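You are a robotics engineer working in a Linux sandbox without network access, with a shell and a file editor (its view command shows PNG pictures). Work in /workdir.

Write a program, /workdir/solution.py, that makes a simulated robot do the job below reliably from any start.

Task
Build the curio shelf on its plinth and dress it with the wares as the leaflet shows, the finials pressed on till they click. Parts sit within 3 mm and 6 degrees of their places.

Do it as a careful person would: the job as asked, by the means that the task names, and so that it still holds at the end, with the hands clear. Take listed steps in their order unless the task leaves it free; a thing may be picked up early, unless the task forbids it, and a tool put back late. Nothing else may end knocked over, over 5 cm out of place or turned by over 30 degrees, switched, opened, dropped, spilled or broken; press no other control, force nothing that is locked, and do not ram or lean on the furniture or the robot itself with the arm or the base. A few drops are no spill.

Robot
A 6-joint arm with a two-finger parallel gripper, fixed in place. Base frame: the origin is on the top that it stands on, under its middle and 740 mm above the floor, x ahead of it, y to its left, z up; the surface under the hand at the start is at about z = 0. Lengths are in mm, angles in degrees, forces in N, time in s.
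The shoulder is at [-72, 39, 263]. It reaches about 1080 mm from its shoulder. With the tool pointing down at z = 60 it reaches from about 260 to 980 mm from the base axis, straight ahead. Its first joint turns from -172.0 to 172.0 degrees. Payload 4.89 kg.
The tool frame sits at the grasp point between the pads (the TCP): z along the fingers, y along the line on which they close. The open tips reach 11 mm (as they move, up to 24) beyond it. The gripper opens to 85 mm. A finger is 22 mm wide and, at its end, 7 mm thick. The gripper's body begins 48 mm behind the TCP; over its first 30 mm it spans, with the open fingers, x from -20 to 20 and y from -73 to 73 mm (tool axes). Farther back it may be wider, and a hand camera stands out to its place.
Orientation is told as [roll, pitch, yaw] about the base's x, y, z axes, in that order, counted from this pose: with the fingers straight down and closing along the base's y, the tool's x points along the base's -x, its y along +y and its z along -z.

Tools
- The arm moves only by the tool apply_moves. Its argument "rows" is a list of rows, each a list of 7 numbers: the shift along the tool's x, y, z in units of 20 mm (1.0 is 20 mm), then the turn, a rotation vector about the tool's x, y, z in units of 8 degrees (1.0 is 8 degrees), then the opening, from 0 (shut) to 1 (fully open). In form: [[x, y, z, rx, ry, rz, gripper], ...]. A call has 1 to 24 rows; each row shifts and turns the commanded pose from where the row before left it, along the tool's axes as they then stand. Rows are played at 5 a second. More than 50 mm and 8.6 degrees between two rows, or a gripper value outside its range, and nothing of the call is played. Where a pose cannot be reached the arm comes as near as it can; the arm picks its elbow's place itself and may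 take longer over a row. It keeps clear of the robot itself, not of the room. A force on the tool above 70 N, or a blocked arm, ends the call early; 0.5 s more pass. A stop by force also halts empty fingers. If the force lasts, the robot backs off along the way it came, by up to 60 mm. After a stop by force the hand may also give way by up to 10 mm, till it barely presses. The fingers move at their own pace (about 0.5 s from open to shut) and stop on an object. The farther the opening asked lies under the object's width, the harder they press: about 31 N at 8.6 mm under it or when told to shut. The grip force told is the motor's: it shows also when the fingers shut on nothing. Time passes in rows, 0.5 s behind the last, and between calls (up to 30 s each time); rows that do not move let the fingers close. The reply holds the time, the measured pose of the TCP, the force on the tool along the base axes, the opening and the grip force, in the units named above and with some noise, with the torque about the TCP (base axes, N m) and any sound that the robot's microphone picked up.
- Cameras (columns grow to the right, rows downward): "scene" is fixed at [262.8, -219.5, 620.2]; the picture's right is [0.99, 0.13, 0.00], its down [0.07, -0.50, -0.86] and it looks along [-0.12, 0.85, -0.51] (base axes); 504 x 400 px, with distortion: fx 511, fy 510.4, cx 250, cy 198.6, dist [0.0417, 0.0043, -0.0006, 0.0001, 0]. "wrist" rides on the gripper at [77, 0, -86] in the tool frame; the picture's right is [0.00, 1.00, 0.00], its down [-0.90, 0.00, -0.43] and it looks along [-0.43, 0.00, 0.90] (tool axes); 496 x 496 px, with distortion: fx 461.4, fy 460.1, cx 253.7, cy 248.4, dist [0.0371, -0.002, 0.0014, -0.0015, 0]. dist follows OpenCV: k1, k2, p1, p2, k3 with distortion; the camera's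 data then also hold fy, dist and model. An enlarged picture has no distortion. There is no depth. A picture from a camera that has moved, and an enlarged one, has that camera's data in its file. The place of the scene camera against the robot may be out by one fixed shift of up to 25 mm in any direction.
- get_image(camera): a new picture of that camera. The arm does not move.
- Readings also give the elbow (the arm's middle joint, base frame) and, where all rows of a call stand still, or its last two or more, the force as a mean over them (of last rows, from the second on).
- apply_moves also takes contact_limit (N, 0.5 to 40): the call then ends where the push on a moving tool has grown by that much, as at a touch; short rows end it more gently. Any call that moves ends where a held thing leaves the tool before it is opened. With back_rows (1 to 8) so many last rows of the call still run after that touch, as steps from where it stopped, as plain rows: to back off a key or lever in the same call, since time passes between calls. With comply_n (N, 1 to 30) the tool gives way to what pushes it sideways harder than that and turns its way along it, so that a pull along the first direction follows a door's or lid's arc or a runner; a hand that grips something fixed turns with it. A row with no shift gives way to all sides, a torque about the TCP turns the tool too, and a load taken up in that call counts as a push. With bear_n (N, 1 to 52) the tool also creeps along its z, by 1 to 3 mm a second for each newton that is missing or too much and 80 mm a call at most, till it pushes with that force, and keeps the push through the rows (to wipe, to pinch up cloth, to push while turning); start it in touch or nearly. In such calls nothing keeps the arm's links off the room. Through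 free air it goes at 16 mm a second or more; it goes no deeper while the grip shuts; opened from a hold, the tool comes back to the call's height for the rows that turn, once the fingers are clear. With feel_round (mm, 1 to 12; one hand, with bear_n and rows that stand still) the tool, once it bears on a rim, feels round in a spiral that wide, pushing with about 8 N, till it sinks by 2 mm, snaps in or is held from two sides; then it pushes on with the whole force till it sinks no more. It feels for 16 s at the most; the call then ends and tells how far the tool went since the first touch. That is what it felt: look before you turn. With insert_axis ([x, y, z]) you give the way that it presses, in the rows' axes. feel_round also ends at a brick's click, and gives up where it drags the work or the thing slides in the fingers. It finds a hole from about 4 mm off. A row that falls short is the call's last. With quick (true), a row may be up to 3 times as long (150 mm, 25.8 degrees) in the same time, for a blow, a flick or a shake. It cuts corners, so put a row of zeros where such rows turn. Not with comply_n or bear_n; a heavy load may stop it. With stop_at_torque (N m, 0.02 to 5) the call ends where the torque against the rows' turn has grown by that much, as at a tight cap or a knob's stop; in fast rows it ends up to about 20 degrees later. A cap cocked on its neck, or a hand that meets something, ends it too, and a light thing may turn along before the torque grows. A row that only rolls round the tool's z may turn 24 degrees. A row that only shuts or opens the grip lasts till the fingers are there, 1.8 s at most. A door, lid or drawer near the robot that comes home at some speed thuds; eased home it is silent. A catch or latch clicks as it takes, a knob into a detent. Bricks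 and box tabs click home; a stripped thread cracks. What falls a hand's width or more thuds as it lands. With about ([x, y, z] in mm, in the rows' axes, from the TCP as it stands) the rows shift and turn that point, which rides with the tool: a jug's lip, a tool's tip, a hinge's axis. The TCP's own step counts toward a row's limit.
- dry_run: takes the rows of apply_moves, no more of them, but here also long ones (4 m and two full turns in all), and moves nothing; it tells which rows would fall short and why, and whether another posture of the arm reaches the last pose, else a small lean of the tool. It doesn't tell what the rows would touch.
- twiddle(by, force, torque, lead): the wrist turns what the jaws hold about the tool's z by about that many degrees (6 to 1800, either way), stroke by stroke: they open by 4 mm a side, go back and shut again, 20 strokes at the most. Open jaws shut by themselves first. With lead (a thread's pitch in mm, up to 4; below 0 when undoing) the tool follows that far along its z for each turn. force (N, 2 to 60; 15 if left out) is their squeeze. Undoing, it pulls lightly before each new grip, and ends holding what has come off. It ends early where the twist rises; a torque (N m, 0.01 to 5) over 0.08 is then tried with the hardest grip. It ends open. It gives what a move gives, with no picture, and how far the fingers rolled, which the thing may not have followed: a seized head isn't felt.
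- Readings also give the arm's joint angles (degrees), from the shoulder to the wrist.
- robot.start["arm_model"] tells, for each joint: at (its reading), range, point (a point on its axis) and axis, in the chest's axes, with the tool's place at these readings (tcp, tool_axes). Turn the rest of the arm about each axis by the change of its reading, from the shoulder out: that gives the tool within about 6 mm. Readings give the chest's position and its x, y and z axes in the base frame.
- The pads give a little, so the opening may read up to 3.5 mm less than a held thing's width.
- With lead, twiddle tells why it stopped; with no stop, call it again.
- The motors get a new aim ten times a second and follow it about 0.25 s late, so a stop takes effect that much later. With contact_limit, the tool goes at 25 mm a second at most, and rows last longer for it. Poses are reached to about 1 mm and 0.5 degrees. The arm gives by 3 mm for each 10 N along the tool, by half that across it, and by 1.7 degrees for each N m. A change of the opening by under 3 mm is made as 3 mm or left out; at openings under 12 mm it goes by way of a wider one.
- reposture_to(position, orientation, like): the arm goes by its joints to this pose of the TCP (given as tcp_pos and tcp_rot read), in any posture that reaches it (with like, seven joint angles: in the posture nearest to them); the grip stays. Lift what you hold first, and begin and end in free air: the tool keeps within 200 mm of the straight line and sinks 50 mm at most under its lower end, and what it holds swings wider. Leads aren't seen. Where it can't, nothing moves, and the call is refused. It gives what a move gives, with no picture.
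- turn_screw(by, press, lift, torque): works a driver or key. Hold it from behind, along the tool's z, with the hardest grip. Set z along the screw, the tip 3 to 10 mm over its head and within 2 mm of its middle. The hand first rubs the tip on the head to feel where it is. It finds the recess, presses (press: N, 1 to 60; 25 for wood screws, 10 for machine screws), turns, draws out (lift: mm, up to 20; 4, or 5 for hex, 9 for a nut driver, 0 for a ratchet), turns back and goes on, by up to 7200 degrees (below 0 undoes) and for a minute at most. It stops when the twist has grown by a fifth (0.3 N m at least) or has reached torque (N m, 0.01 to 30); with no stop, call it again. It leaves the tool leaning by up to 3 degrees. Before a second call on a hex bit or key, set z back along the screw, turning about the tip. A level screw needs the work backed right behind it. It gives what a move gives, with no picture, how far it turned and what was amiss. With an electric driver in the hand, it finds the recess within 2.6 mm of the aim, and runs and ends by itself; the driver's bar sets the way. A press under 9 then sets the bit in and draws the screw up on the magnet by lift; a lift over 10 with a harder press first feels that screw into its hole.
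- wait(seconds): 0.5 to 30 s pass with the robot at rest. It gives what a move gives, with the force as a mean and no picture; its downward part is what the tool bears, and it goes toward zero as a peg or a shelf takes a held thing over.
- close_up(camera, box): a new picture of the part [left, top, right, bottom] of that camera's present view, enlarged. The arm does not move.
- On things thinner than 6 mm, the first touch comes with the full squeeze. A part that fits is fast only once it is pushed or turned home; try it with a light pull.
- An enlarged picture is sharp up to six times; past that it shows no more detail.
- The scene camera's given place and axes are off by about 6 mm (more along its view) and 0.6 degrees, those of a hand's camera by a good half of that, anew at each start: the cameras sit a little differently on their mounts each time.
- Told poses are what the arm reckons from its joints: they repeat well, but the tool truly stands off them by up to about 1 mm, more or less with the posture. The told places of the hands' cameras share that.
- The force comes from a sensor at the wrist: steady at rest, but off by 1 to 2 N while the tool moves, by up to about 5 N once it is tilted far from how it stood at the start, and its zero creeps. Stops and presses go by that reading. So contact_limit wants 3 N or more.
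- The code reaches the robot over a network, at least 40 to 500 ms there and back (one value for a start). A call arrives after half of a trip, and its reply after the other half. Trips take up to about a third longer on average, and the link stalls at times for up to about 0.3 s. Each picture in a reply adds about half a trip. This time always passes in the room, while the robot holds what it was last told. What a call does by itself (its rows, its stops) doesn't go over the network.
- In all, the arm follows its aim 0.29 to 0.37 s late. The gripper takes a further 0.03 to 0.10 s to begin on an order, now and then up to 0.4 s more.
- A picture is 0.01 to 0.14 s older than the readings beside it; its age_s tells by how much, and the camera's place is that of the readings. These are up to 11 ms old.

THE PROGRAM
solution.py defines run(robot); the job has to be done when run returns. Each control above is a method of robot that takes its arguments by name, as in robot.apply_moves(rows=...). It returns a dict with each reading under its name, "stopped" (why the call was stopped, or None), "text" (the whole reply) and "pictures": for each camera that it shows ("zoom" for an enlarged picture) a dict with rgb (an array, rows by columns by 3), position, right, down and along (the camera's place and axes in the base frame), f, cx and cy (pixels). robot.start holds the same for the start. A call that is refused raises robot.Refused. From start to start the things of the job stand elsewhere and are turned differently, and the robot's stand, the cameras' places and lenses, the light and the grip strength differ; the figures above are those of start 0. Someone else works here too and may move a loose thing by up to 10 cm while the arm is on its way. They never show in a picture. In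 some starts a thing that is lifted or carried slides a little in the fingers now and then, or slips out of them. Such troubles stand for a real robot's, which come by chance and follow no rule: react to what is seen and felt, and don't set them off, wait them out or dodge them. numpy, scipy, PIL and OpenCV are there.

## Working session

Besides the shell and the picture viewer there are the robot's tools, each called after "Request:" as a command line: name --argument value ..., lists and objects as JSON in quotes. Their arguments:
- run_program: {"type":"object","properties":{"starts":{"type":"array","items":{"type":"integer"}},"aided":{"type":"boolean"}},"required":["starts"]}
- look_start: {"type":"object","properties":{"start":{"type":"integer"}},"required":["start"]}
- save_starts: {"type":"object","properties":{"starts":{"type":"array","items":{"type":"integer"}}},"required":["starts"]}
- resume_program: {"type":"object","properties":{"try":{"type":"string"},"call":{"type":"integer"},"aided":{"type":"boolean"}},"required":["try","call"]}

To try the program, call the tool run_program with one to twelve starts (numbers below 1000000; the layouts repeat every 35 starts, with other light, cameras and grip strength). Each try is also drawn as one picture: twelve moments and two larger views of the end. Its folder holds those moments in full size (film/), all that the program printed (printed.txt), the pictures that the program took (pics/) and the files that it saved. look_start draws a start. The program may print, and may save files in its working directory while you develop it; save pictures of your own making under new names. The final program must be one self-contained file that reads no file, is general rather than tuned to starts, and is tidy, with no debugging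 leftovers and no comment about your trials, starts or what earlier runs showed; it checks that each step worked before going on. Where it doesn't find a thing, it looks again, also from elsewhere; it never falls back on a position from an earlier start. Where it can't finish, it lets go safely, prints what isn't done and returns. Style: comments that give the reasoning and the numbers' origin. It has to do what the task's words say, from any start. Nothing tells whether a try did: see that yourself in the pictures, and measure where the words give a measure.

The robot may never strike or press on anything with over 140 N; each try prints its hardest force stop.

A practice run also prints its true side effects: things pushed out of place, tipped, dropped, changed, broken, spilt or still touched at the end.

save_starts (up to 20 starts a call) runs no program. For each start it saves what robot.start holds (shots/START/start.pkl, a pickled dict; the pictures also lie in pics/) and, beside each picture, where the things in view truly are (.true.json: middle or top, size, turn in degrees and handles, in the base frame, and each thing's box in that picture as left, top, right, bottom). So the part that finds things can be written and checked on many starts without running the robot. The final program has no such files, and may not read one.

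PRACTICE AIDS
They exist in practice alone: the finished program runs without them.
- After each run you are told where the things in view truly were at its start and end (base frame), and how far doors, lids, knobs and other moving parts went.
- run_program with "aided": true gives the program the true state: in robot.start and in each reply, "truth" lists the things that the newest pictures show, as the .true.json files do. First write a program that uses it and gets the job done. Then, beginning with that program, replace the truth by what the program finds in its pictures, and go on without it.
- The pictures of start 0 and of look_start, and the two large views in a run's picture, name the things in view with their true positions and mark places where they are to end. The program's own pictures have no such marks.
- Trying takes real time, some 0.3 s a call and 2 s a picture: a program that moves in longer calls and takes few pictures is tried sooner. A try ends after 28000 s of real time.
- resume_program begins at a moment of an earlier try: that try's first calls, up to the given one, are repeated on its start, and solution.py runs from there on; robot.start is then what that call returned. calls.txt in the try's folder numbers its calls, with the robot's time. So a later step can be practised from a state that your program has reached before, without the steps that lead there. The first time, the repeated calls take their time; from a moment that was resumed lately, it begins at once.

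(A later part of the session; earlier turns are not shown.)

```bash
cd /workdir/dev; sed -n 265,335p a_shapes.py; for r in 057*137 054*118 054*111 054*109; do d=$(ls -d /workdir/runs/$r); echo $d; ls $d | head -20 | tr '\n' ' '; grep -a -h -A45 "== lid" $d/trace.txt $d/printed.txt 2>/dev/null | cut -c1-150 | head -50; done
```

```text
    return Shape(colour, [bowl, lip], [(ring(20.8, 28), Z), (ring(12.3, 0), -Z)])


PIN_X = 90              # the top board's pins for the finials
PIN_HEIGHT = 8
RECESS_DEPTH = 2.5
LID_SEAT = 40.5           # the lid's foot above the teapot's
PLINTH = Shape("wood", [block((-145, 145), (-42, 42), (1.3, 22))],
               [slot(x, 22) for x in (-120, 0, 120)] + [recess(x, 22, 17) for x in (-60, 62)])
NAME_PLATE = block(np.arange(-18, 19, 4), (-42,), (8, 11, 14))      # on the front, at -y
SHORT, MEDIUM = upright(40, [20], 12), upright(60, [30], 18.5)
TALL, TALLEST = upright(90, [25, 65], 16), upright(110, [30.7, 79.3], 16.2)
LONG_BOARD = board(180, (-72, -44, 48, 72), 4)
SHORT_BOARD = board(130, (-49, -21, 47), 15)
TOP_BOARD = board(224, (-72, 72), 0, 22.5, [solid * (side, 1, 1) for side in (-1, 1) for solid in (
    np.vstack([block((102.5, 112), (-29, 29), (10,)), block((109, 112), (-29, 29), (18,))]),
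    turned((3, 10), (3, 9 + PIN_HEIGHT), (2, 10 + PIN_HEIGHT)) + PIN_X * X)])
RED_CUP, WHITE_CUP, BLUE_CUP = cup("red"), cup("white"), cup("blue")
VASE = Shape("celadon", [
    turned((13.9, 0), (22, 30.2), (24.1, 48.3), (19.3, 61.2), (8.7, 68.4)),
    turned((8.7, 66), (8.9, 76.4)), turned((8.9, 76.4), (12, 80.2), (10.7, 81.5))],
    [(ring(8.9, 68.4), Z), (ring(10.7, 81.5), Z)])
TEAPOT = Shape("wood", [
    turned((19.8, 0), (26.3, 6), (30.7, 15), (31.9, 23), (30.7, 32), (27, 41), (21.6, 46.5)),
    *tube((-26.6, 38.7, 5.5), (-36, 43, 4.8), (-43.7, 41.3, 4.3), (-47.7, 33.6, 4),
          (-46.6, 24.2, 3.9), (-40.6, 16.5, 4), (-30.2, 13.1, 5.2)),
    *tube((26.4, 26.8, 13.7), (27.9, 33.3, 11.5), (31.7, 41.4, 7), (35.6, 47.5, 3.6))],
    [(ring(15, 46.5), Z), (ring(17.7, 48.6), Z)])
LID = Shape("wood", [
    turned((13.6, 0), (13.6, 5)), turned((17.3, 5), (17.8, 6.3), (17.3, 8), (10, 12), (3, 14)),
    turned((2.7, 14), (4.7, 18), (4.9, 21), (3.6, 24.5), (1.5, 26.3))])
FINIAL = Shape("brass", [
    turned((7.5, 0), (7.5, 9), (4.8, 11.7)),
    turned((4.8, 11.7), (7.3, 15.8), (7.5, 18), (4.1, 22), (1, 23))],
    [(ring(3.2, 0), -Z)])
LEAFLET = Shape("print", [np.vstack([block((-210, 210), (0, 183), (0,)),      # it leans back
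                                     block((-210, 210), (143,), (270,))])])
LEAFLET_FOOT = Shape("print", [block((-210, 210), (0, 40), (0, 4))])

# The rack holds the uprights 32 mm apart, in this order, with their shoulders 18 mm up.
RACK_ORDER = (TALLEST, TALL, MEDIUM, SHORT, MEDIUM, SHORT)
RACK_PLACES = [shift(32 * i - 80, 0, 18) for i in range(6)]
RACK = Shape("pine", [block((-96, 96), (-33, 33), (0, 18))])
FULL_RACK = joined(list(zip(RACK_ORDER, RACK_PLACES)))

BOARDS = (LONG_BOARD, SHORT_BOARD, TOP_BOARD)
UPRIGHTS = (SHORT, MEDIUM, TALL, TALLEST)
CUPS = (RED_CUP, WHITE_CUP, BLUE_CUP)
WARES = (*CUPS, VASE, TEAPOT, LID)


def lowest(shape, T):
    return carry(T, shape.corners)[:, 2].min()


def resting(shape, axis, degrees):
    """The pose of a shape that lies on the table over the origin, tipped over so far."""
    T = turn(axis, degrees) @ shift(*-shape.middle)
    return shift(0, 0, -lowest(shape, T)) @ T


def tilts(shape):
    """The tilt at which a fallen part comes to lie, and one from which it rolls upright by itself.

    Both follow from its outline and its middle of weight.
    """
    return ((90, 0) if shape in (*UPRIGHTS, FINIAL) else (79, 0) if shape is VASE
            else (128, 45) if shape is LID else (180, 96) if shape in CUPS else (180, 76))


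def levelled(shape, T):
/workdir/runs/057_start137
calls.txt film film.png fits.pkl log.pkl pics printed.txt snaps.pkl solution.py trace.txt [782] == lid put_home [ 304.28 -689.79    0.2 ] [ 100.01 -519.43  230.61] [ 0. 90.  1.] [ 0. 90. -2.]
[785]  refit lid [ 0.2  -0.65  0.13  0.05 -0.02 -0.01] 1.00 1.0 138.49
[788]  refit lid [ 0.06 -0.48 -0.19  0.03 -0.   -0.1 ] 1.00 1.0 92.46
[788]  at grip [ 0.16 -0.34  0.5  -0.09 -0.07 -0.09]
[789]  gap 12.90 10 [-1.16  1.    0.45]
[791]  held [-0.32 -0.3   0.05 -0.06  0.12 -0.  ] 0.91 0.9920053 59.93
[794]  held [ 0.01 -0.47  0.39 -0.31 -0.   -0.  ] 0.95 0.9807999 43.45
[794]  shelf [ 0.62  0.18 -0.15 -0.   -0.02  0.08] 0.80 1.0 2245.54
[794]  bearer [-0.61  0.19  0.01  0.   -0.    0.14] 0.86 0.9999306 349.16
[794]  miss [ 0.04  0.15 17.76 -0.3   0.18 -0.  ]
[796]  held [-0.09  0.01  0.19 -0.04  0.03 -0.  ] 0.79 0.9840749 31.41
[796]  shelf [ 0.5  -0.08 -0.14  0.   -0.02  0.02] 0.78 1.0 2124.35
[796]  bearer [-0.12 -0.01  0.08  0.    0.    0.21] 0.88 1.0 303.63
[796]  miss [-0.2   0.5   0.4  -0.32  0.23 -0.  ]
[809]   feel -1.04 [-0.26 -0.35  1.03] [ 0.07 -0.18 -1.07]
[809]  down -1.04 [-0.26 -0.35  1.03 -0.06  0.05  0.  ] [-0.17  0.09  1.07] 12
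[812]  shelf [-0.05  0.17 -0.04 -0.01 -0.02 -0.01] 0.85 1.0 2331.02
[812]  bearer [ 0.68  0.45 -0.12 -0.01  0.01  0.1 ] 0.71 0.99905163 386.79
[812]  placed [-1.36  0.48  0.07 -0.01 -0.17  0.  ] 0.76 1.0 138.19
[818] inspect 2
[818]   check left medium upright 0.50 0.92 0.86973023 424.74
[818]   check middle medium upright 0.86 0.95 0.97802466 426.76
[818]   check tallest upright 1.34 0.84 0.96838075 852.14
[818]   check red cup 1.64 0.75 0.83421886 299.19
[818]   check vase 1.09 0.73 0.8181205 534.68
[818]   check long board 0.90 0.83 0.9580738 1039.13
[818]   check tall upright 0.53 0.95 0.80778825 791.77
[818]   check white cup 1.13 0.80 0.76454836 402.45
[818]   check lower short upright 1.12 0.80 0.9865962 295.42
[818]   check short board 0.64 0.91 0.9578213 1028.48
[818]   check upper short upright 1.17 0.89 0.95385283 301.17
[818]   check blue cup 1.71 0.82 0.9228499 374.41
[818]   check top board 0.61 0.88 0.9390778 1483.86
[818]   check teapot 0.90 0.86 1.0 527.14
[818]   check lid 0.27 0.93 0.95084965 141.90
/workdir/runs/054_start118
calls.txt film film.png fits.pkl log.pkl pics printed.txt snaps.pkl solution.py trace.txt [714] == lid put_home [ 292.56 -823.38   -0.19] [ 110.82 -551.14  229.91] [ 0. 90. 10.] [-0. 90. -1.]
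[717]  refit lid [-0.75 -1.24  0.02 -0.    0.    6.55] 0.95 0.9938449 133.79
[720]  refit lid [-0.34  0.31  0.24 -0.04  0.01 -0.04] 0.99 0.9929078 99.46
[720]  at grip [-0.89  0.14  0.47 -0.22  0.04  0.16]
[721]  gap 12.90 10 [ 0.12  0.22 -0.68]
[723]  held [ 0.36 -0.12 -0.15  0.03 -0.12 -0.  ] 0.94 0.9779386 67.33
[727]  held [ 0.04 -0.87  0.37 -0.44 -0.01 -0.  ] 0.94 0.9922059 61.10
[727]  shelf [ 0.02 -0.33 -0.01 -0.01  0.   -0.14] 0.92 0.9929615 451.36
[727]  bearer [-0.12  0.05  0.02  0.    0.    0.04] 0.83 1.0 302.40
[727]  miss [ 1.85 -0.18 18.27 -0.37  0.25 -0.  ]
[729]  held [-0.04  0.06  0.08  0.06  0.02 -0.  ] 0.94 0.99239063 61.10
[729]  shelf [-0.12  0.11  0.08 -0.   -0.    0.12] 0.94 0.99954593 275.72
[729]  bearer [ 0.02 -0.1   0.03  0.    0.   -0.03] 0.86 1.0 277.25
[729]  miss [ 0.69  0.19 -0.13  0.13 -0.08  0.  ]
[742]  down -1.46 [-0.14  0.54  1.46  0.01  0.03  0.02] [ 0.42 -0.25  0.61] 12
[745]  shelf [-0.03  0.29 -0.14 -0.01  0.   -0.  ] 0.95 0.99046576 591.94
[745]  bearer [ 0.06 -0.03  0.04  0.    0.    0.05] 0.71 1.0 379.97
[745]  placed [-0.22  0.32 -0.06  0.01  0.07 -0.  ] 0.70 1.0 133.98
[752] inspect 2
[752]   check left medium upright 1.66 0.92 0.9997695 369.06
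[752]   check middle medium upright 1.34 0.92 1.0 238.78
[752]   check tallest upright 1.91 0.86 0.9976747 757.55
[752]   check red cup 2.39 0.75 0.84701025 350.51
[752]   check vase 3.43 0.74 0.7617405 293.28
[752]   check long board 1.50 0.89 0.93149936 1086.99
[752]   check tall upright 1.08 0.93 0.9803171 693.81
[752]   check white cup 0.99 0.72 0.81619066 440.72
[752]   check lower short upright 1.26 0.78 1.0 233.41
[752]   check short board 0.89 0.87 0.9294817 1078.08
[752]   check upper short upright 1.17 0.81 1.0 268.88
[752]   check blue cup 1.45 0.77 0.81820095 333.27
[752]   check top board 0.29 0.91 0.98298514 1442.61
[752]   check teapot 0.26 0.79 1.0 596.17
[752]   check lid 1.52 0.75 0.9963897 215.51
/workdir/runs/054_start111
calls.txt film film.png fits.pkl log.pkl pics printed.txt snaps.pkl solution.py trace.txt [756] == lid put_home [ 176.57 -525.22    0.13] [ 162.34 -658.58  230.28] [-0. 90. -9.] [-0. 90. -3.]
[759]  refit lid [ 0.31  0.55  0.07 -0.01  0.01 -0.02] 0.92 0.9998925 133.78
[762]  refit lid [ 0.09  0.4   0.16 -0.04 -0.    0.01] 0.98 0.9986918 105.46
[762]  at grip [-0.99 -0.07  0.85 -0.32  0.36  0.33]
[763]  gap 12.80 10 [ 1.18 -0.34 -0.23]
[765]  held [ 0.27  0.45 -0.19  0.21 -0.08 -0.  ] 0.93 0.9877223 69.55
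[768]  held [ 0.18  0.31 -0.05  0.2  -0.07 -0.  ] 0.87 0.9940408 70.63
[768]  shelf [-0.33  0.03 -0.09  0.   -0.03 -0.01] 0.76 1.0 2153.06
[768]  bearer [ 0.07 -0.2   0.01 -0.    0.    0.1 ] 0.85 0.9912714 343.97
[768]  miss [ 0.06  0.58 17.23  0.41  0.03  0.  ]
[770]  held [-0.01  0.14  0.04  0.11 -0.01  0.  ] 0.87 0.9925274 70.63
[770]  shelf [ 0.07 -0.05 -0.1   0.   -0.03 -0.03] 0.78 1.0 2019.73
[770]  bearer [-0.   -0.03  0.05 -0.    0.   -0.13] 0.93 0.99590796 305.16
[770]  miss [ 0.22  0.38  0.03  0.07 -0.23  0.  ]
[775]   feel 8.12 [ 0.24 -0.08 -8.12] [ 0.34  0.9  -0.01]
[776]   feel 7.12 [ 0.35  0.42 -7.12] [ 0.09  1.2  -0.1 ]
[777]   feel 5.62 [-0.64  1.01 -5.61] [0.22 1.1  0.54]
[778]   feel 4.72 [ 0.08  1.71 -4.71] [0.53 1.11 0.73]
[779]   feel 3.62 [-0.01  1.71 -3.61] [0.1  1.01 0.75]
[780]   feel 1.92 [ 0.41  2.2  -1.92] [0.33 0.8  0.19]
[781]   feel 1.02 [ 0.32  2.1  -1.01] [ 0.34  0.99 -0.1 ]
[782]   feel -0.08 [0.73 2.79 0.08] [ 0.12  1.05 -0.56]
[783]   feel -0.38 [0.73 2.59 0.38] [ 0.14  0.83 -2.36]
[783]  down -0.38 [ 0.73  2.59  0.38  0.37 -0.11  0.05] [0.82 0.16 2.36] 12
[786]  shelf [-0.31 -0.02  0.11  0.   -0.02 -0.02] 0.76 1.0 2253.36
[786]  bearer [ 0.04 -0.38 -0.08  0.01  0.01 -0.03] 0.78 1.0 385.90
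[786]  placed [-1.24  0.21  0.02  0.   -0.02 -0.  ] 0.60 0.9998155 133.60
[793] inspect 2
[793]   check left medium upright 1.88 0.79 1.0 312.22
[793]   check middle medium upright 0.72 0.80 1.0 201.27
[793]   check tallest upright 1.55 0.78 0.9993272 603.28
[793]   check red cup 1.38 0.75 0.8453535 329.22
[793]   check vase 2.25 0.71 0.86013126 240.41
[793]   check long board 1.01 0.77 0.99060327 1162.49
[793]   check tall upright 1.77 0.91 0.9988592 586.45
[793]   check white cup 1.28 0.73 0.943696 414.66
[793]   check lower short upright 0.34 0.77 1.0 208.57
[793]   check short board 0.96 0.94 0.9840387 975.88
[793]   check upper short upright 1.32 0.70 0.97713506 227.46
[793]   check blue cup 0.72 0.81 0.86250216 311.10
[793]   check top board 0.80 0.91 0.9941541 1424.65
[793]   check teapot 1.41 0.85 1.0 685.59
[793]   check lid 1.81 0.69 1.0 229.26
/workdir/runs/054_start109
calls.txt film film.png fits.pkl log.pkl pics printed.txt snaps.pkl solution.py trace.txt [730] == lid put_home [ 237.95 -877.08    0.13] [ 141.71 -502.2   230.41] [ 0. 90. -2.] [-0. 90.  5.]
[733]  refit lid [ 0.34  1.1   0.09 -0.04  0.02  0.04] 0.82 1.0 134.93
[736]  refit lid [ 0.22 -0.12  0.12 -0.03  0.01  0.08] 0.97 0.99189615 96.28
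[736]  at grip [ 0.38 -0.46  0.53  0.28 -0.23  0.37]
[737]  gap 12.90 10 [ 0.46 -0.19  0.9 ]
[739]  held [-0.12  0.74 -0.32  0.37  0.04  0.  ] 0.93 0.9942667 68.78
[743]  held [-0.17  0.2  -0.04  0.06  0.05  0.  ] 0.92 0.9831532 68.88
[743]  shelf [-0.22  0.15 -0.06 -0.03 -0.   -0.08] 0.77 1.0 2173.68
[743]  bearer [-0.17  0.28  0.03 -0.   -0.   -0.02] 0.84 0.97374606 367.36
[743]  miss [ 0.15 -1.88 19.13  0.06 -0.11 -0.  ]
[745]  held [-0.06  0.05  0.03 -0.04  0.02  0.  ] 0.90 0.9845717 66.97
[745]  shelf [ 0.28  0.28  0.13 -0.02  0.   -0.01] 0.79 1.0 2098.06
[745]  bearer [-0.03 -0.04  0.04 -0.    0.    0.15] 0.85 0.9872934 329.42
[745]  miss [ 0.2  -0.24  0.69  0.03 -0.08 -0.  ]
[748]   feel 10.78 [ -0.76  -0.05 -10.77] [-0.3  -0.53 -0.16]
[749]   feel 9.98 [-0.68 -0.16 -9.97] [-0.57 -0.84  0.59]
[750]   feel 7.68 [-1.17 -0.77 -7.67] [-0.83 -0.1   0.87]
[751]   feel 6.78 [-1.34 -0.64 -6.77] [-1.14  0.09  0.55]
[752]   feel 5.68 [-1.13 -0.67 -5.67] [-1.51  0.16  0.33]
[753]   feel 4.58 [-2.03 -0.09 -4.56] [-1.5   0.23  0.32]
[756]   feel 1.48 [-2.42 -0.72 -1.45] [-0.48  0.37  0.67]
[757]   feel -0.52 [-3.05  0.12  0.55] [-1.08 -0.01  0.87]
[758]   feel -1.22 [-2.85  0.08  1.25] [-0.47  0.4  -0.23]
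[758]  down -1.22 [-2.85  0.08  1.25 -0.07  0.14 -0.08] [ 0.31 -0.53  0.23] 12
[761]  shelf [-0.32 -0.44 -0.22 -0.   -0.   -0.01] 0.84 1.0 2303.52
[761]  bearer [ 0.   -0.29 -0.03 -0.01 -0.   -0.08] 0.80 1.0 410.46
[761]  placed [ 0.37 -1.47  0.41 -0.04 -0.03  0.  ] 0.84 1.0 134.67
[769] inspect 2
[769]   check left medium upright 0.89 0.86 1.0 308.41
[769]   check middle medium upright 1.12 0.88 1.0 281.09
[769]   check tallest upright 1.55 0.92 0.9679558 820.29
[769]   check red cup 0.94 0.84 0.8140253 387.21
[769]   check vase 2.01 0.78 0.8896678 304.97
[769]   check long board 0.99 0.93 0.9965739 1333.58
[769]   check tall upright 2.48 0.84 0.99075586 704.62
[769]   check white cup 0.78 0.81 0.9287089 512.01
[769]   check lower short upright 1.59 0.81 1.0 347.71
[769]   check short board 2.44 0.95 0.97252214 985.34
[769]   check upper short upright 2.33 0.74 0.9995738 332.98
[769]   check blue cup 1.81 0.86 0.89308035 224.07
[769]   check top board 1.24 0.91 1.0 1449.89
[769]   check teapot 2.16 0.77 1.0 615.39
[769]   check lid 1.74 0.74 1.0 219.56
```

```bash
cd /workdir/dev; cat t84.py; cat dv.py; cat t73.py; cat wrap.py
```

```text
import glob,sys,re,pickle,numpy as np
for d in sorted(sum((glob.glob(f'/workdir/runs/{a}*') for a in sys.argv[2:]),[])):
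    L=pickle.load(open(d+'/log.pkl','rb')); cur=''; down=''
    for l in open(d+'/trace.txt').read().split('\n'):
        if '] == ' in l: cur=l
        if ' down ' in l: down=l.split()[2]
        if 'placed' in l and sys.argv[1] in cur:
            c=int(l[1:l.index(']')]); nm={'lid':'show teapot lid','teapot':'show teapot','vase':'bud vase'}[sys.argv[1]]
            t=[t for n,k,r in L[:c+1] for t in r.get('truth') or [] if t['name']==nm][-1]
            print(d[-12:],'down',down,re.sub(r'\s+',' ',l.split('placed')[1])[:60],'true tilt',t['tilt'],t['centre'][2])
"""offline helpers"""
import pickle,time,sys,os,traceback
HERE=os.path.dirname(os.path.abspath(__file__))
for f in ('a_shapes.py','b_vision.py','c_arm.py','d_world.py','e_job.py'):
    if os.path.exists(f'{HERE}/{f}'): exec(compile(open(f'{HERE}/{f}').read(),f,'exec'))
from mont import mont
np.set_printoptions(precision=2,suppress=True,linewidth=200)
def told(r): return pose(r['tcp_pos'],Rotation.from_euler('xyz',r['tcp_rot'],degrees=True).as_matrix()@np.diag([-1.,1,-1]))
def oldviews(path,optics):
    return [View(p,r['finger_gap'],optics) for n,p,r,t in pickle.load(open(path,'rb')) if p is not None and n not in('grip','arm')]
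def overlay(view,items,k=2,crop=None):
    im=cv2.resize(view.rgb[...,::-1].copy(),None,fx=k,fy=k,interpolation=cv2.INTER_CUBIC)
    allp=[]
    for j,(shape,T) in enumerate(items):
        idx,o=visible_edges(view,shape,T,[it for i,it in enumerate(items) if i!=j])
        if not len(idx): continue
        px=(view.project(carry(T,shape.point[idx]))[0]+.5)*k-.5
        if j==0: allp=px
        for p,oo in zip(px,o): cv2.circle(im,(int(p[0]*8),int(p[1]*8)),8,(0,255,0) if oo else (255,255,0),-1,cv2.LINE_AA,3)
    c,_=cv2.findContours(cv2.resize(view.fingers,None,fx=k,fy=k),0,1); cv2.drawContours(im,c,-1,(255,0,255),1)
    if crop and len(allp):
        m=(allp.min(0)+allp.max(0))/2; h=(allp.max(0)-allp.min(0)).max()/2+crop
        x0,y0=np.maximum(m-h,0).astype(int); im=im[y0:int(m[1]+h),x0:int(m[0]+h)]
    return im
def load(run):
    """log entries with rgb put back"""
    import glob
    d=glob.glob(f'/workdir/runs/{run}')[-1]; L=pickle.load(open(d+'/log.pkl','rb'))
    fs=sorted(glob.glob(d+'/pics/*.png'),key=lambda f:(int(os.path.basename(f).split('_')[0]),f))
    ps=[p for n,kw,r in L for k,p in sorted(r['pictures'].items())]
    if len(fs)!=len(ps): print('pictures',len(fs),len(ps))
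    for f,p in zip(fs,ps): p['rgb']=cv2.imread(f)[...,::-1].copy()
    return L
def views_of(L,optics):
    V={}; gap=85
    for i,(n,kw,r) in enumerate(L):
        gap=r.get('finger_gap',gap)
        if i:
            for p in r['pictures'].values():
                if 'rgb' in p: V[i]=View(p,gap,optics)
    return V
def truths(L):
    tr={}
    for n,kw,r in L:
        for th in r.get('truth') or []: tr[(th['name'],tuple(th['centre']))]=th
    return list(tr.values())
def dbg(*a): print(*['%.2f'%x if isinstance(x,float) else x for x in a])

def dbgfit(*a): pass
def rundir(run):
    import glob
    return glob.glob(f'/workdir/runs/{run}*')[-1]
class Replay:
    def __init__(s,run):
        s.d=rundir(run); s.L=load(os.path.basename(s.d)); s.F=pickle.load(open(s.d+'/fits.pkl','rb')); s.op=Optics(); s.op.calibrated=True; s.V={}
        s.op.mount_error=s.F[-1]['mount']; s.op.table=s.F[-1]['table']
    def view(s,i):
        if i not in s.V:
            gap=next(r['finger_gap'] for n,kw,r in s.L[i::-1] if 'finger_gap' in r)
            s.V[i]=View(next(iter(s.L[i][2]['pictures'].values())),gap,s.op)
        return s.V[i]
    @staticmethod
    def shape(n): return globals()[n] if isinstance(n,str) else Shape('wood',*n)
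    def fits(s,lo,hi=None):
        return [dict(f,name=f['shape'] if isinstance(f['shape'],str) else 'frame',shape=s.shape(f['shape']),others=[(s.shape(n),U) for n,U in f['others']],views=[s.view(i) for i in f['calls']]) for f in s.F if lo<=f['call']<=(hi or lo)]
def draw(view,shape,T,others,k=3,gain=1.0,crop=30):
    im=cv2.resize(view.rgb[...,::-1].copy(),None,fx=k,fy=k,interpolation=cv2.INTER_CUBIC); im=np.clip(im*gain,0,255).astype(np.uint8)
    s=EdgeSearch(view,shape,T,others,1.0)
    if len(s.points):
        ok=((np.abs(s.misses(T))<np.maximum(0.6*s.scale,1.3)[:,None])&(s.strength>0)).any(1); px=(s.pixels+.5)*k-.5
        for p,o in zip(px,ok): cv2.circle(im,(int(p[0]*8),int(p[1]*8)),10,(0,255,0) if o else (255,0,255),-1,cv2.LINE_AA,3)
        m=(px.min(0)+px.max(0))/2; h=(px.max(0)-px.min(0)).max()/2+crop*k
        x0,y0=np.maximum(m-h,0).astype(int); im=im[y0:int(m[1]+h),x0:int(m[0]+h)]
    return im

_w=open(HERE+'/wrap.py').read(); exec(_w[_w.index('def restore'):_w.index('SNAPS=[]')])
def dbgsnap(job): pass
class FakeArm:
    def __init__(s): s.robot=s; s.start={'pictures':{'scene':dict(position=[0,0,900.],along=[1,0,-1.])}}; s.optics=Optics()
    def reaches(s,poses): return True
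def job_at(run,i=-1):
    S=pickle.load(open(rundir(run)+'/snaps.pkl','rb'))[i]; j=Job(FakeArm()); restore(j,S); return j
from dv import *
# plan view of a snapshot
j=job_at(sys.argv[1],int(sys.argv[2])); im=np.full((900,900,3),255,np.uint8); c=j.parts[13].pose[:2,3] if len(sys.argv)<4 else np.array(eval(sys.argv[3])); k=1.4
px=lambda P:np.int32(np.c_[(P[:,0]-c[0])*k+450,450-(P[:,1]-c[1])*k])
cv2.polylines(im,[px(j.outline)],True,(0,0,0),1)
for s,T in j.things():
    for so in s.solids: cv2.polylines(im,[cv2.convexHull(px(carry(T,so)))],True,(0,0,200),1)
for C,T in j.clutter:
    for so in C.solids: cv2.polylines(im,[px(so[::2])],True,(200,100,0),1)
cv2.imwrite('../v/a.png',im)
for p in j.parts: print(p.name,None if p.pose is None else (p.pose[:3,3],round(np.linalg.norm(p.pose[:2,3]-WAIST[:2]))),p.done) if not p.done else 0


# ---- DEV WRAPPER ----
import pickle, time, traceback
np.set_printoptions(precision=2,suppress=True,linewidth=200)
class Logged:
    def __init__(s,robot): s.robot=robot; s.start=robot.start; s.Refused=robot.Refused; s.log=[('start',{},s.strip(robot.start))]
    @staticmethod
    def strip(r):
        r=dict(r); r['pictures']={k:{a:b for a,b in p.items() if a!='rgb'} for k,p in r.get('pictures',{}).items()}; return r
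    def __getattr__(s,name):
        def call(**kw):
            r=getattr(s.robot,name)(**kw); s.log.append((name,kw,s.strip(r))); return r
        return call
_run=run
def run(robot):
    global LOG
    LOG=Logged(robot); t0=time.time()
    try: _run(LOG)
    except BaseException: print(' | '.join(l.strip() for l in traceback.format_exc().split('\n')[3:] if '~~' not in l and '^^' not in l)[-330:])
    finally:
        dbgsnap(JOB); pickle.dump(SNAPS,open('snaps.pkl','wb'))
        pickle.dump(LOG.log,open('log.pkl','wb')); pickle.dump(FITS,open('fits.pkl','wb')); open('trace.txt','w').write('\n'.join(TRACE))
        print('calls',len(LOG.log),'real %.0f cpu %.0f'%(time.time()-t0,time.process_time()))
TRACE=[]
def dbg(*a):
    TRACE.append('[%d] '%(len(LOG.log)-1)+' '.join('%.2f'%x if isinstance(x,float) else str(x) for x in a))
FITS=[]
def dbgname(shape):
    return next((k for k,v in globals().items() if v is shape),None) or (shape.solids,shape.rims)
def dbgfit(views,shape,start,whiten,others,reach,T):
    if len(views)<3: FITS.append(dict(call=len(LOG.log)-1,calls=[v.call for v in views],shape=dbgname(shape),start=start,whiten=whiten,others=[(dbgname(s),U) for s,U in others],reach=reach,T=T,mount=views[0].optics.mount_error,table=views[0].optics.table))
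_init=View.__init__
def _view_init(s,*a): _init(s,*a); s.call=len(LOG.log)-1
View.__init__=_view_init
def snapshot(job):
    a=job.arm
    return dict(call=len(LOG.log)-1,mount=a.optics.mount_error,table=a.optics.table,aim=a.aim,tool=a.tool,gap=a.gap,opening=a.opening,offset=a.offset,
        parts=[{k:v for k,v in vars(p).items() if k not in('shape','place')} for p in job.parts+[job.plinth,job.rack,job.leaflet]],
        held=job.parts.index(job.held) if job.held else None,grip=job.grip,outline=job.outline,bearing=job.bearing,shaken=job.shaken,
        fixed=[(s.colour,s.solids,T) for s,T in job.fixed],clutter=[(np.packbits(c.away==0),c.high[2]) for c,T in job.clutter])
def restore(job,S):
    a=job.arm; a.optics.mount_error,a.optics.table,a.optics.calibrated=S['mount'],S['table'],True
    a.aim,a.tool,a.gap,a.opening,a.offset=S['aim'],S['tool'],S['gap'],S['opening'],S['offset']
    for p,d in zip(job.parts+[job.plinth,job.rack,job.leaflet],S['parts']): vars(p).update({k:v for k,v in d.items() if k!='place'})
    job.held=None if S['held'] is None else job.parts[S['held']]; job.grip=S['grip']; job.outline=S['outline']; job.bearing=S['bearing']; job.shaken=S.get('shaken',True)
    job.fixed=[(STAND,np.eye(4))]+list(walls(job.outline))
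    job.clutter=[(Clutter(np.unpackbits(b).reshape(520,520)>0,h),np.eye(4)) for b,h in S['clutter']]
SNAPS=[]
def dbgsnap(job): SNAPS.append(snapshot(job))
_jinit=Job.__init__
def _job_init(s,arm):
    global JOB
    arm.robot.start['pictures'].setdefault('scene',dict(position=[0,0,900.],along=[1,0,-1.]))
    _jinit(s,arm); JOB=s
    if RESUME:
        import base64,zlib
        S=pickle.loads(zlib.decompress(base64.b64decode(RESUME))); s.survey=lambda: restore(s,S)
Job.__init__=_job_init
RESUME=None
```

```bash
cd /workdir/dev; sed -n 1,440p b_vision.py
```

```text
# ------------------------------------------------------------------------------------------------
# Pictures
# ------------------------------------------------------------------------------------------------

# The hand camera in the tool frame; its axes are the picture's right, its down and its view.
MOUNT = pose((76.8, 0, -86.1), np.array([[0, 1, 0], [-0.9028, 0, -0.43], [-0.43, 0, 0.9028]]).T)
PICTURE, FOCAL = 496, 461       # its size and focal length in pixels


def ramp(value, zero, one):
    return np.clip((value - zero) / (one - zero), 0, 1)


def finger_reach(gap):
    """How far the tips stand beyond the TCP: they swing on 57 mm links, from 24 to 11 mm."""
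    return 24 - 57.15 + np.sqrt(57.15 ** 2 - (gap / 2 - 6) ** 2)


def finger_solids(gap):
    """Pad, its backing and the links of either finger, in the tool frame."""
    tip, y = finger_reach(gap), gap / 2
    one = [block((-11, 11), (y, y + 7.5), (tip - 38, tip)),
           block((-8, 8), (y + 7, y + 14), (tip - 42, tip - 6)),
           np.vstack([block((-20, 20), (y - 1, y + 30), (tip - 38, tip - 55)),
                      block((-20, 20), (5, 70), (-80,))])]
    return one + [solid * (1, -1, 1) for solid in one]


class View:
    """A hand camera picture without distortion, with the colours of the kit marked in it."""

    def __init__(self, picture, gap, optics):
        self.optics = optics
        f = picture["f"]
        self.K = np.array([[f, 0, picture["cx"]], [0, picture.get("fy", f), picture["cy"]],
                           [0, 0, 1]])
        u, _, vt = np.linalg.svd(np.array([picture[k] for k in ("right", "down", "along")]).T)
        self.told = pose(picture["position"], u @ vt)
        self.tool = self.told @ inverse(MOUNT)
        rgb = np.asarray(picture["rgb"], np.float32)
        self.size = rgb.shape[1::-1]
        self.usable = np.ones(rgb.shape[:2], np.float32)
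        if "dist" in picture:
            maps = cv2.initUndistortRectifyMap(self.K, np.asarray(picture["dist"], float), None,
                                               self.K, self.size, cv2.CV_32FC1)
            rgb = cv2.remap(rgb, *maps, cv2.INTER_CUBIC, borderMode=cv2.BORDER_REPLICATE)
            self.usable = cv2.remap(self.usable, *maps, cv2.INTER_NEAREST)
        self.rgb = np.clip(rgb, 0, 255).astype(np.uint8)
        self.fingers = self.silhouette([carry(self.tool, s) for s in finger_solids(gap)])
        # Until the mount is calibrated the fingers may show up to 5 mm off.
        margin = int(f / 110 * (1.5 if optics.calibrated else 5))
        self.usable *= 1 - cv2.dilate(self.fingers, np.ones((2 * margin + 1,) * 2, np.uint8))
        self._cache = {}

    @property
    def camera(self):
        return self.told @ self.optics.mount_error

    def project(self, points, camera=None):
        """Pixels and depths of points in the base frame."""
        local = carry(inverse(self.camera if camera is None else camera), points)
        depth = np.maximum(local[:, 2], 1.0)
        return (local[:, :2] / depth[:, None]) * np.diag(self.K)[:2] + self.K[:2, 2], depth

    def silhouette(self, solids):
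        mask = np.zeros(self.size[::-1], np.uint8)
        for solid in solids:
            pixels, depth = self.project(solid)
            if (depth > 5).sum() > 2:
                outline = cv2.convexHull(np.round(pixels[depth > 5] * 8).astype(np.int32))
                cv2.fillConvexPoly(mask, outline, 1, shift=3)
        return mask

    def apart_from(self, things):
        """1 for the pixels that show none of these (shape, pose) pairs, else 0."""
        covered = self.silhouette([carry(T, s) for shape, T in things for s in shape.solids])
        return 1 - cv2.dilate(covered, np.ones((5, 5), np.uint8))

    def without(self, outlines):
        """The same view, but for a band of 5 pixels to either side of these outlines."""
        view, lines = copy.copy(self), [np.int32(self.project(o)[0].round()) for o in outlines]
        view.usable = cv2.polylines(self.usable.copy(), lines, True, 0, 10)
        return view

    @staticmethod
    def sample(image, pixels):
        p = np.asarray(pixels, np.float32).reshape(len(pixels), -1, 2)
        values = cv2.remap(image, p[..., 0], p[..., 1], cv2.INTER_LINEAR)
        return values.reshape(pixels.shape[:-1] + image.shape[2:])

    def level(self, image, z, corner, cell, cells):
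        """The image as it lies on the level plane at z, on a grid of cells from a corner."""
        plane = np.array([[cell, 0, corner[0]], [0, cell, corner[1]], [0, 0, z], [0, 0, 1]])
        H = self.K @ (inverse(self.camera) @ plane)[:3]
        ahead = np.add.outer(H[2, 1] * np.arange(cells), H[2, 0] * np.arange(cells)) + H[2, 2] > 0
        flags = cv2.INTER_LINEAR | cv2.WARP_INVERSE_MAP
        return cv2.warpPerspective(image, H, (cells, cells), flags=flags) * ahead

    def chroma(self):
        """log(R/G), log(G/B) and log G. The 8 counts added keep grain in the dark from showing."""
        logs = np.log(cv2.GaussianBlur(self.rgb.astype(np.float32), (0, 0), 0.9) + 8)
        return logs[..., 0] - logs[..., 1], logs[..., 1] - logs[..., 2], logs[..., 1]

    def shading(self):
        """The picture on a square-root scale, where edges in light and in shade count alike."""
        return cv2.GaussianBlur(np.sqrt(self.rgb.astype(np.float32) + 4), (0, 0), 0.7)

    def mask(self, colour):
        """How well each pixel matches a colour, from 0 to 1."""
        if not self._cache:
            red, yellow, light = self.chroma()
            # The table takes out the colour cast: it stands (0.14, 0.27) off grey, at hue 62.
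            red, yellow = red - self.optics.table[0] + 0.14, yellow - self.optics.table[1] + 0.27
            hue, strength = np.degrees(np.arctan2(yellow, red)), np.hypot(red, yellow)
            redder = red - 0.14 - 0.35 * (yellow - 0.27)
            table = (ramp(np.abs(redder), 0.10, 0.05) * ramp(yellow, 0.08, 0.15)
                     * ramp(yellow, 0.62, 0.5))
            sure = table > 0.9
            bright = light - (np.median(light[sure]) if sure.sum() > 3000 else np.log(160))
            masks = dict(
                table=table * ramp(bright, -1.2, -0.9),
                wood=ramp(redder, 0.05, 0.12) * ramp(hue, 2, 9) * ramp(hue, 60, 52),
                red=ramp(np.abs(hue), 18, 11) * ramp(strength, 0.1, 0.25),
                blue=ramp(np.abs(hue + 115), 50, 35) * ramp(strength, 0.08, 0.16),
                celadon=ramp(np.abs((hue - 150 + 180) % 360 - 180), 55, 40)
                * ramp(strength, 0.07, 0.14),
                white=ramp(strength, 0.15, 0.09) * ramp(bright, -0.9, -0.6),
                grey=ramp(strength, 0.2, 0.12) * ramp(bright, -1.7, -1.35),
                brass=ramp(np.abs(hue - 76), 18, 12) * ramp(strength, 0.48, 0.62))
            # Printed paper is white with marks all over it; walls are white too, but plain.
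            marks = ramp(cv2.blur(light, (9, 9)) - light, 0.05, 0.12) * self.usable
            masks["print"] = (ramp(cv2.GaussianBlur(marks, (0, 0), 14), 0.03, 0.07) * (1 - table)
                              * ramp(cv2.GaussianBlur(masks["white"], (0, 0), 14), 0.25, 0.4))
            self._cache = {k: (m * 255).astype(np.uint8) for k, m in masks.items()}
        return self._cache[colour].astype(np.float32) / 255 * self.usable

    def body(self, shape):
        """The pixels that may show a shape.

        White glaze is dark grey in the shade, and red glaze is brown where it mirrors the table.
        """
        own = self.mask("grey" if shape.colour == "white" else shape.colour)
        return np.maximum(own, 0.6 * self.mask("wood")) if shape.colour == "red" else own


class Optics:
    """What is learnt about the hand camera in a run: its mount's error and the table's colour."""

    def __init__(self):
        self.mount_error = np.eye(4)
        self.calibrated = False
        self.table = (0.14, 0.29)

    def learn_table(self, views, spot):
        """The table's is the commonest colour within 250 mm of a spot in the middle of the work."""
        patch = spot + block(*[np.arange(-250, 251, 6)] * 2, (0,))
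        samples = []
        for view in views:
            pixels = view.project(patch)[0]
            colours = view.sample(np.dstack(view.chroma()[:2]), pixels)
            samples.append(colours[view.sample(view.usable, pixels) > 0.99])
        samples = np.vstack(samples)
        self.table = np.median(samples, axis=0)
        for _ in range(5):
            nearest = np.argsort(np.linalg.norm(samples - self.table, axis=1))[:len(samples) // 2]
            self.table = np.median(samples[nearest], axis=0)


# ------------------------------------------------------------------------------------------------
# Fitting shapes to pictures
# ------------------------------------------------------------------------------------------------

# support: the share of the visible edges that the pictures show where the model has them;
# fill: the share of the body that has its colour; seen: the length of visible edge, in mm.
Fit = namedtuple("Fit", "pose support fill seen")

EDGE_CONTRAST = 0.22    # least step of the shading per pixel; grain and wood figure stay under it


def visible_edges(view, shape, T, others):
    """Indices of the shape's edge points that show in the view, and which are on its outline."""
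    index, outline = shape.edges_towards(carry(inverse(T), view.camera[:3, 3]))
    index = index[view.sample(view.usable, view.project(carry(T, shape.point[index]))[0]) > 0.99]
    for other, U in others:
        if len(index):
            eye = carry(inverse(U), view.camera[:3, 3])
            points = carry(inverse(U) @ T, shape.point[index])
            # Started 1.5 mm towards the eye, a ray doesn't count what the part merely touches.
            index = index[~other.hides(points + 1.5 * unit(eye - points), eye, 0.2)]
    return index, outline[index]


class EdgeSearch:
    """The steps of shading found across each of a shape's visible edges in one view."""

    def __init__(self, view, shape, T, others, reach):
        self.view = view
        index, outline = visible_edges(view, shape, T, others)
        self.points = shape.point[index]
        if not len(index):
            return
        self.pixels, depth = view.project(carry(T, self.points))
        step = view.project(carry(T, self.points + shape.step[index]))[0] - self.pixels
        inward = view.project(carry(T, self.points + shape.inward[index]))[0] - self.pixels
        self.scale = view.K[0, 0] / depth                                   # pixels per mm
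        self.length = np.linalg.norm(step, axis=1) / self.scale
        along = unit(step)
        self.normals = along[:, ::-1] * (1, -1)
        self.normals *= np.where((self.normals * inward).sum(1) > 0, -1, 1)[:, None]

        half = int(np.clip(reach * np.median(self.scale), 3, 60)) + 3
        self.offsets = np.arange(-half, half + 1.0)
        lines = self.pixels[:, None] + self.offsets[:, None] * self.normals[:, None]
        shading = view.shading()
        profile = sum(view.sample(shading, lines + k * along[:, None]) for k in (-1.5, 0, 1.5)) / 3
        change = np.linalg.norm(np.gradient(profile, axis=1), axis=2)
        # The part's side of an edge can't be table, nor can the other side of a crease. Glaze
        # mirrors the table at a grazing angle, so the test is made 2 mm in.
        table, inset = view.mask("table"), np.maximum(2 * self.scale, 2)[:, None] * self.normals
        change_ok = 1 - view.sample(table, lines - inset[:, None])
        crease = ~outline & (shape.kind[index] == CREASE)
        change_ok[crease] *= 1 - view.sample(table, lines + inset[:, None] / 2)[crease]
        before, after = np.roll(change, 1, axis=1), np.roll(change, -1, axis=1)
        peak = (change >= before) & (change > after) & (change > EDGE_CONTRAST) & (change_ok > 0.3)
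        peak &= view.sample(view.usable, lines) > 0.99
        peak[:, :2] = peak[:, -2:] = False
        self.strength = peak * np.sqrt(np.minimum(change, 2.0)) * change_ok
        self.places = self.offsets + 0.5 * (before - after) / np.minimum(
            before - 2 * change + after, -1e-6) * peak

    def misses(self, T, camera=None):
        """How many pixels each step lies from the model's edge at pose T."""
        moved = self.view.project(carry(T, self.points), camera)[0] - self.pixels
        return self.places - (moved * self.normals).sum(1)[:, None]

    def best(self, T, spread):
        """For each edge point the likeliest step within about spread mm: its place and weight."""
        width = np.maximum(spread * self.scale, 0.8)[:, None]
        likely = self.strength / (1 + (self.misses(T) / width) ** 2) ** 2
        rows, pick = np.arange(len(likely)), likely.argmax(1)
        weight = likely[rows, pick] * self.length / np.maximum(width[:, 0], 1) ** 2
        return self.places[rows, pick], weight

    def residuals(self, T, places, camera=None):
        moved = self.view.project(carry(T, self.points), camera)[0] - self.pixels
        return (moved * self.normals).sum(1) - places

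    def supported(self, T):
        """The length of edge with a step within 0.6 mm (1.3 pixels at least) of it."""
        close = np.abs(self.misses(T)) < np.maximum(0.6 * self.scale, 1.3)[:, None]
        return self.length[(close & (self.strength > 0)).any(1)].sum()


def linearised(function, count):
    """The value and the derivatives, at zero, of a function of count numbers."""
    now = function(np.zeros(count))
    return now, np.column_stack([(function(0.01 * e) - now) / 0.01 for e in np.eye(count)])


def newton_step(residuals, count):
    now, jacobian = linearised(residuals, count)
    return -np.linalg.lstsq(jacobian, now, rcond=None)[0]


def coarse_fit(searches, start, whiten, reach):
    """The pose that lays the most edge on steps of shading, from a grid round start.

    A plain descent would settle on whatever edges lie nearest, such as those of a slot behind.
    """
    rates = [linearised(lambda change: s.residuals(nudged(start, change), 0), 6)[1]
             for s in searches]
    in_mm = np.vstack([r / s.scale[:, None] for r, s in zip(rates, searches)])
    # The grid runs along the three changes that the freedom allows and the pictures show most.
    shown, ways = eigh(in_mm.T @ in_mm / len(in_mm), whiten.T @ whiten)
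    shown, ways = np.sqrt(np.maximum(shown[3:], 1e-9)), ways[:, 3:]
    spacing = max(0.5, reach / 13, 0.7 / max(np.median(s.scale) for s in searches))
    counts = (np.minimum(2.5 * shown, 0.8 * reach) / spacing).astype(int)
    grid = np.array(list(itertools.product(*(range(-n, n + 1) for n in counts)))) * spacing / shown
    score = -1.5 * (grid ** 2).sum(1)
    for s, rate in zip(searches, rates):
        every = slice(None, None, len(rate) // 150 + 1)
        width = np.maximum(1.2 * spacing * s.scale[every], 1.2)[:, None, None]
        near = np.exp(-0.5 * ((s.places[every, None] - s.offsets[:, None]) / width) ** 2)
        evidence = (near * np.minimum(s.strength[every, None], 0.8)).max(2)
        evidence *= s.length[every, None] * every.step
        columns = (grid @ (rate[every] @ ways).T - s.offsets[0]).round().astype(int)
        score += evidence[np.arange(len(evidence)), columns.clip(0, len(s.offsets) - 1)].sum(1)
    return nudged(start, ways @ grid[score.argmax()]), spacing


def search_edges(views, shape, T, others, reach):
    searches = [EdgeSearch(view, shape, T, others, reach) for view in views]
    return [s for s in searches if len(s.points)]


def colour_fill(views, shape, T, others=()):
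    """The share of the shape's body, as far as it is in sight, that has its colour."""
    right = total = 0.0
    points = carry(T, shape.core)
    for view in views:
        pixels = view.project(points)[0]
        seen = view.sample(view.usable, pixels)
        for other, U in others:
            eye = carry(inverse(U), view.camera[:3, 3])
            seen *= ~other.hides(carry(inverse(U), points), eye, 0)
        right += view.sample(view.body(shape), pixels) @ seen
        total += seen.sum()
    return (right + 1) / (total + 1)


def fit(views, shape, start, freedom, others=(), reach=4.0):
    """Fits the shape's edges to the views, from a pose that is up to reach mm off.

    freedom tells how far the pose may stray from start along and about its own axes, as six
    standard deviations or as a 6 x 6 matrix that whitens the change. others are (shape, pose)
    pairs that may hide it.
    """
    whiten = np.diag(1 / np.asarray(freedom, float)) if np.ndim(freedom) == 1 else freedom
    searches = search_edges(views, shape, start, others, 1.2 * reach)
    if not searches:
        return Fit(start, 0.0, 0.0, 0.0)
    T, spacing = coarse_fit(searches, start, whiten, reach)
    for spreads in ([2 * spacing, 1.3 * spacing], [0.5, 0.3, 0.2]):
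        searches = search_edges(views, shape, T, others, 1.5 * spreads[0] + 0.5)
        if not searches:
            return Fit(start, 0.0, 0.0, 0.0)
        for spread in np.repeat(spreads, 2):
            picks = [s.best(T, spread) for s in searches]

            def residuals(change):
                U = nudged(T, change)
                # Neighbouring points err together, so 10 mm of edge count as one measurement.
                edges = [s.residuals(U, places) * np.sqrt(weight / 10)
                         for s, (places, weight) in zip(searches, picks)]
                return np.concatenate(edges + [whiten @ difference(start, U)])
            T = nudged(T, newton_step(residuals, 6))
    seen = sum(s.length.sum() for s in searches)
    support = sum(s.supported(T) for s in searches) / max(seen, 1)
    dbgfit(views,shape,start,whiten,others,reach,T)
    return Fit(T, support, colour_fill(views, shape, T, others), seen)


def on_level(T, height=0.5, lean=0.15, slide=50, spin=30):
    """The freedom of a thing that rests on a level top: it may only slide and turn about z."""
    freedom = np.array([slide, slide, height, lean, lean, spin])
    return np.diag(1 / freedom) @ np.kron(np.eye(2), T[:3, :3])


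def in_fingers(shape, grip, slide):
    """The freedom of a held part: it slides and turns in the pads' plane, and hardly otherwise."""
    R, p = grip[:3, :3], grip[:3, 3]
    to_tool = np.block([[R, np.radians(np.cross(p, R.T).T)], [np.zeros((3, 3)), R]])
    # A bellied part can also roll sideways between the pads, and the teapot twist about its axis.
    roll = slide if shape in (VASE, TEAPOT, LID) else 0.8
    twist = np.diag([1, 1, 1, 1, 1, 0.15 if shape is TEAPOT else 1])
    return np.diag(1 / np.array([slide, 0.8, slide, roll, 1.3 * slide, 0.8])) @ to_tool @ twist


def track(view, shape, T, freedom, others, rivals=(), enough=0.88):
    """Fits a shape that should be at pose T; freedom(slide) tells how it may have moved.

    Some changes hardly show, such as the distance of a cup seen from above. So a large one is
    believed only if a small one hasn't enough support, and it fits clearly better. rivals are
    poses still farther off.
    """
    best = fit([view], shape, T, freedom(1), others, 2.5)
    for starts, least in (([T], enough), (rivals, enough - 0.1)):
        if len(starts) and best.support < least:
            far = max((fit([view], shape, U, freedom(6), others, 10) for U in starts),
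                      key=lambda found: found.support * min(found.seen, best.seen / 2))
            # On a small part a few millimetres of edge may show or fade by chance.
            best = far if far.support > best.support + max(0.1, 7 / max(best.seen, 20)) else best
    return best


def calibrate(optics, views, shape, T, others, reach):
    """Finds the error of the camera's mount, and the pose of a shape that all the views show.

    In each view the shape may seem to lie up to reach mm off the pose T.
    """
    poses = [fit([view], shape, T, on_level(T, 3, 0.3), others, reach).pose for view in views]
    searches = [(s, s.best(U, 0.3)) for view, U in zip(views, poses)
                for s in search_edges([view], shape, U, others, 1.0)]
    start = flat(T)
    for spread in (None, None, None, 1.0, 0.6, 0.4, 0.3):
        if spread:
            searches = [(s, s.best(T, spread)) for s, _ in searches]

        def residuals(change):
            U, error = nudged(T, change[:6]), nudged(optics.mount_error, change[6:])
            edges = [s.residuals(U, places, s.view.told @ error) * np.sqrt(weight / 10)
                     for s, (places, weight) in searches]
            # The mount is said to be off by some 3.5 mm and 0.35 degrees.
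            mount = difference(np.eye(4), error) / (3, 3, 3, 0.3, 0.3, 0.3)
            level = on_level(start, 0.3, 0.05) @ difference(start, U)
            return np.concatenate(edges + [mount, level])
        change = newton_step(residuals, 12)
        T, optics.mount_error = nudged(T, change[:6]), nudged(optics.mount_error, change[6:])
    optics.calibrated = True
    return T


def candidates(views, shape, rest, centre, radius, yaws, others):
    """Yields likely poses within radius of centre, for a shape that rests as in the pose rest.

    Three level slices of the shape are slid over maps of where the views have its colour at
    those heights; its colour in a band round a slice counts against a place.
    """
    cell = 2.0 if shape.radius < 200 else 5.0
    corners = carry(rest, shape.corners)
    reach = int((np.hypot(*corners[:, :2].T).max() + 10) / cell) + 1
    cells = 2 * (int(radius / cell) + reach) + 1
    corner = np.asarray(centre[:2]) - cell * (cells // 2)
    grid = np.mgrid[-reach:reach + 1, -reach:reach + 1][::-1].reshape(2, -1).T * cell
    low, high = corners[:, 2].min(), min(corners[:, 2].max(), 90 + rest[2, 3])
    masks = [np.array([v.mask(shape.colour), v.mask("table"), v.usable]) * v.apart_from(others)
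             for v in views]
    layers = []
    for z in low + (high - low) * np.array([0.2, 0.5, 0.8]):
        own, table, seen = sum(np.array([v.level(m, z, corner, cell, cells) for m in three])
                               for v, three in zip(views, masks))
        # Table seen through a place rules it out; another colour may only stand before it.
        occupied = own / (own + 3 * table + 0.4 * np.maximum(seen - own - table, 0) + 0.02)
        points = carry(inverse(rest), np.column_stack([grid, np.full(len(grid), z)]))
        body = (shape.depth(points) > 0).reshape(2 * reach + 1, -1)
        if body.any():
            away = distance_transform_edt(~body) * cell
            band = (away > cell) & (away < 5 + 2 * cell)
            layers.append((occupied.astype(np.float32), body, band))
    body_area, band_area = (sum(layer[k].sum() for layer in layers) for k in (1, 2))
    best, best_yaw = -1.0, 0.0
    for yaw in yaws:
        spin = cv2.getRotationMatrix2D((reach, reach), -float(yaw), 1)
        score = 0
        for occupied, body, band in layers:
            kernel = (body / body_area - 0.7 * band / band_area).astype(np.float32)
            score += cv2.matchTemplate(occupied, cv2.warpAffine(kernel, spin, kernel.shape),
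                                       cv2.TM_CCORR)
        best_yaw, best = np.where(score > best, yaw, best_yaw), np.maximum(score, best)
    while best.max() > 0.25:
```

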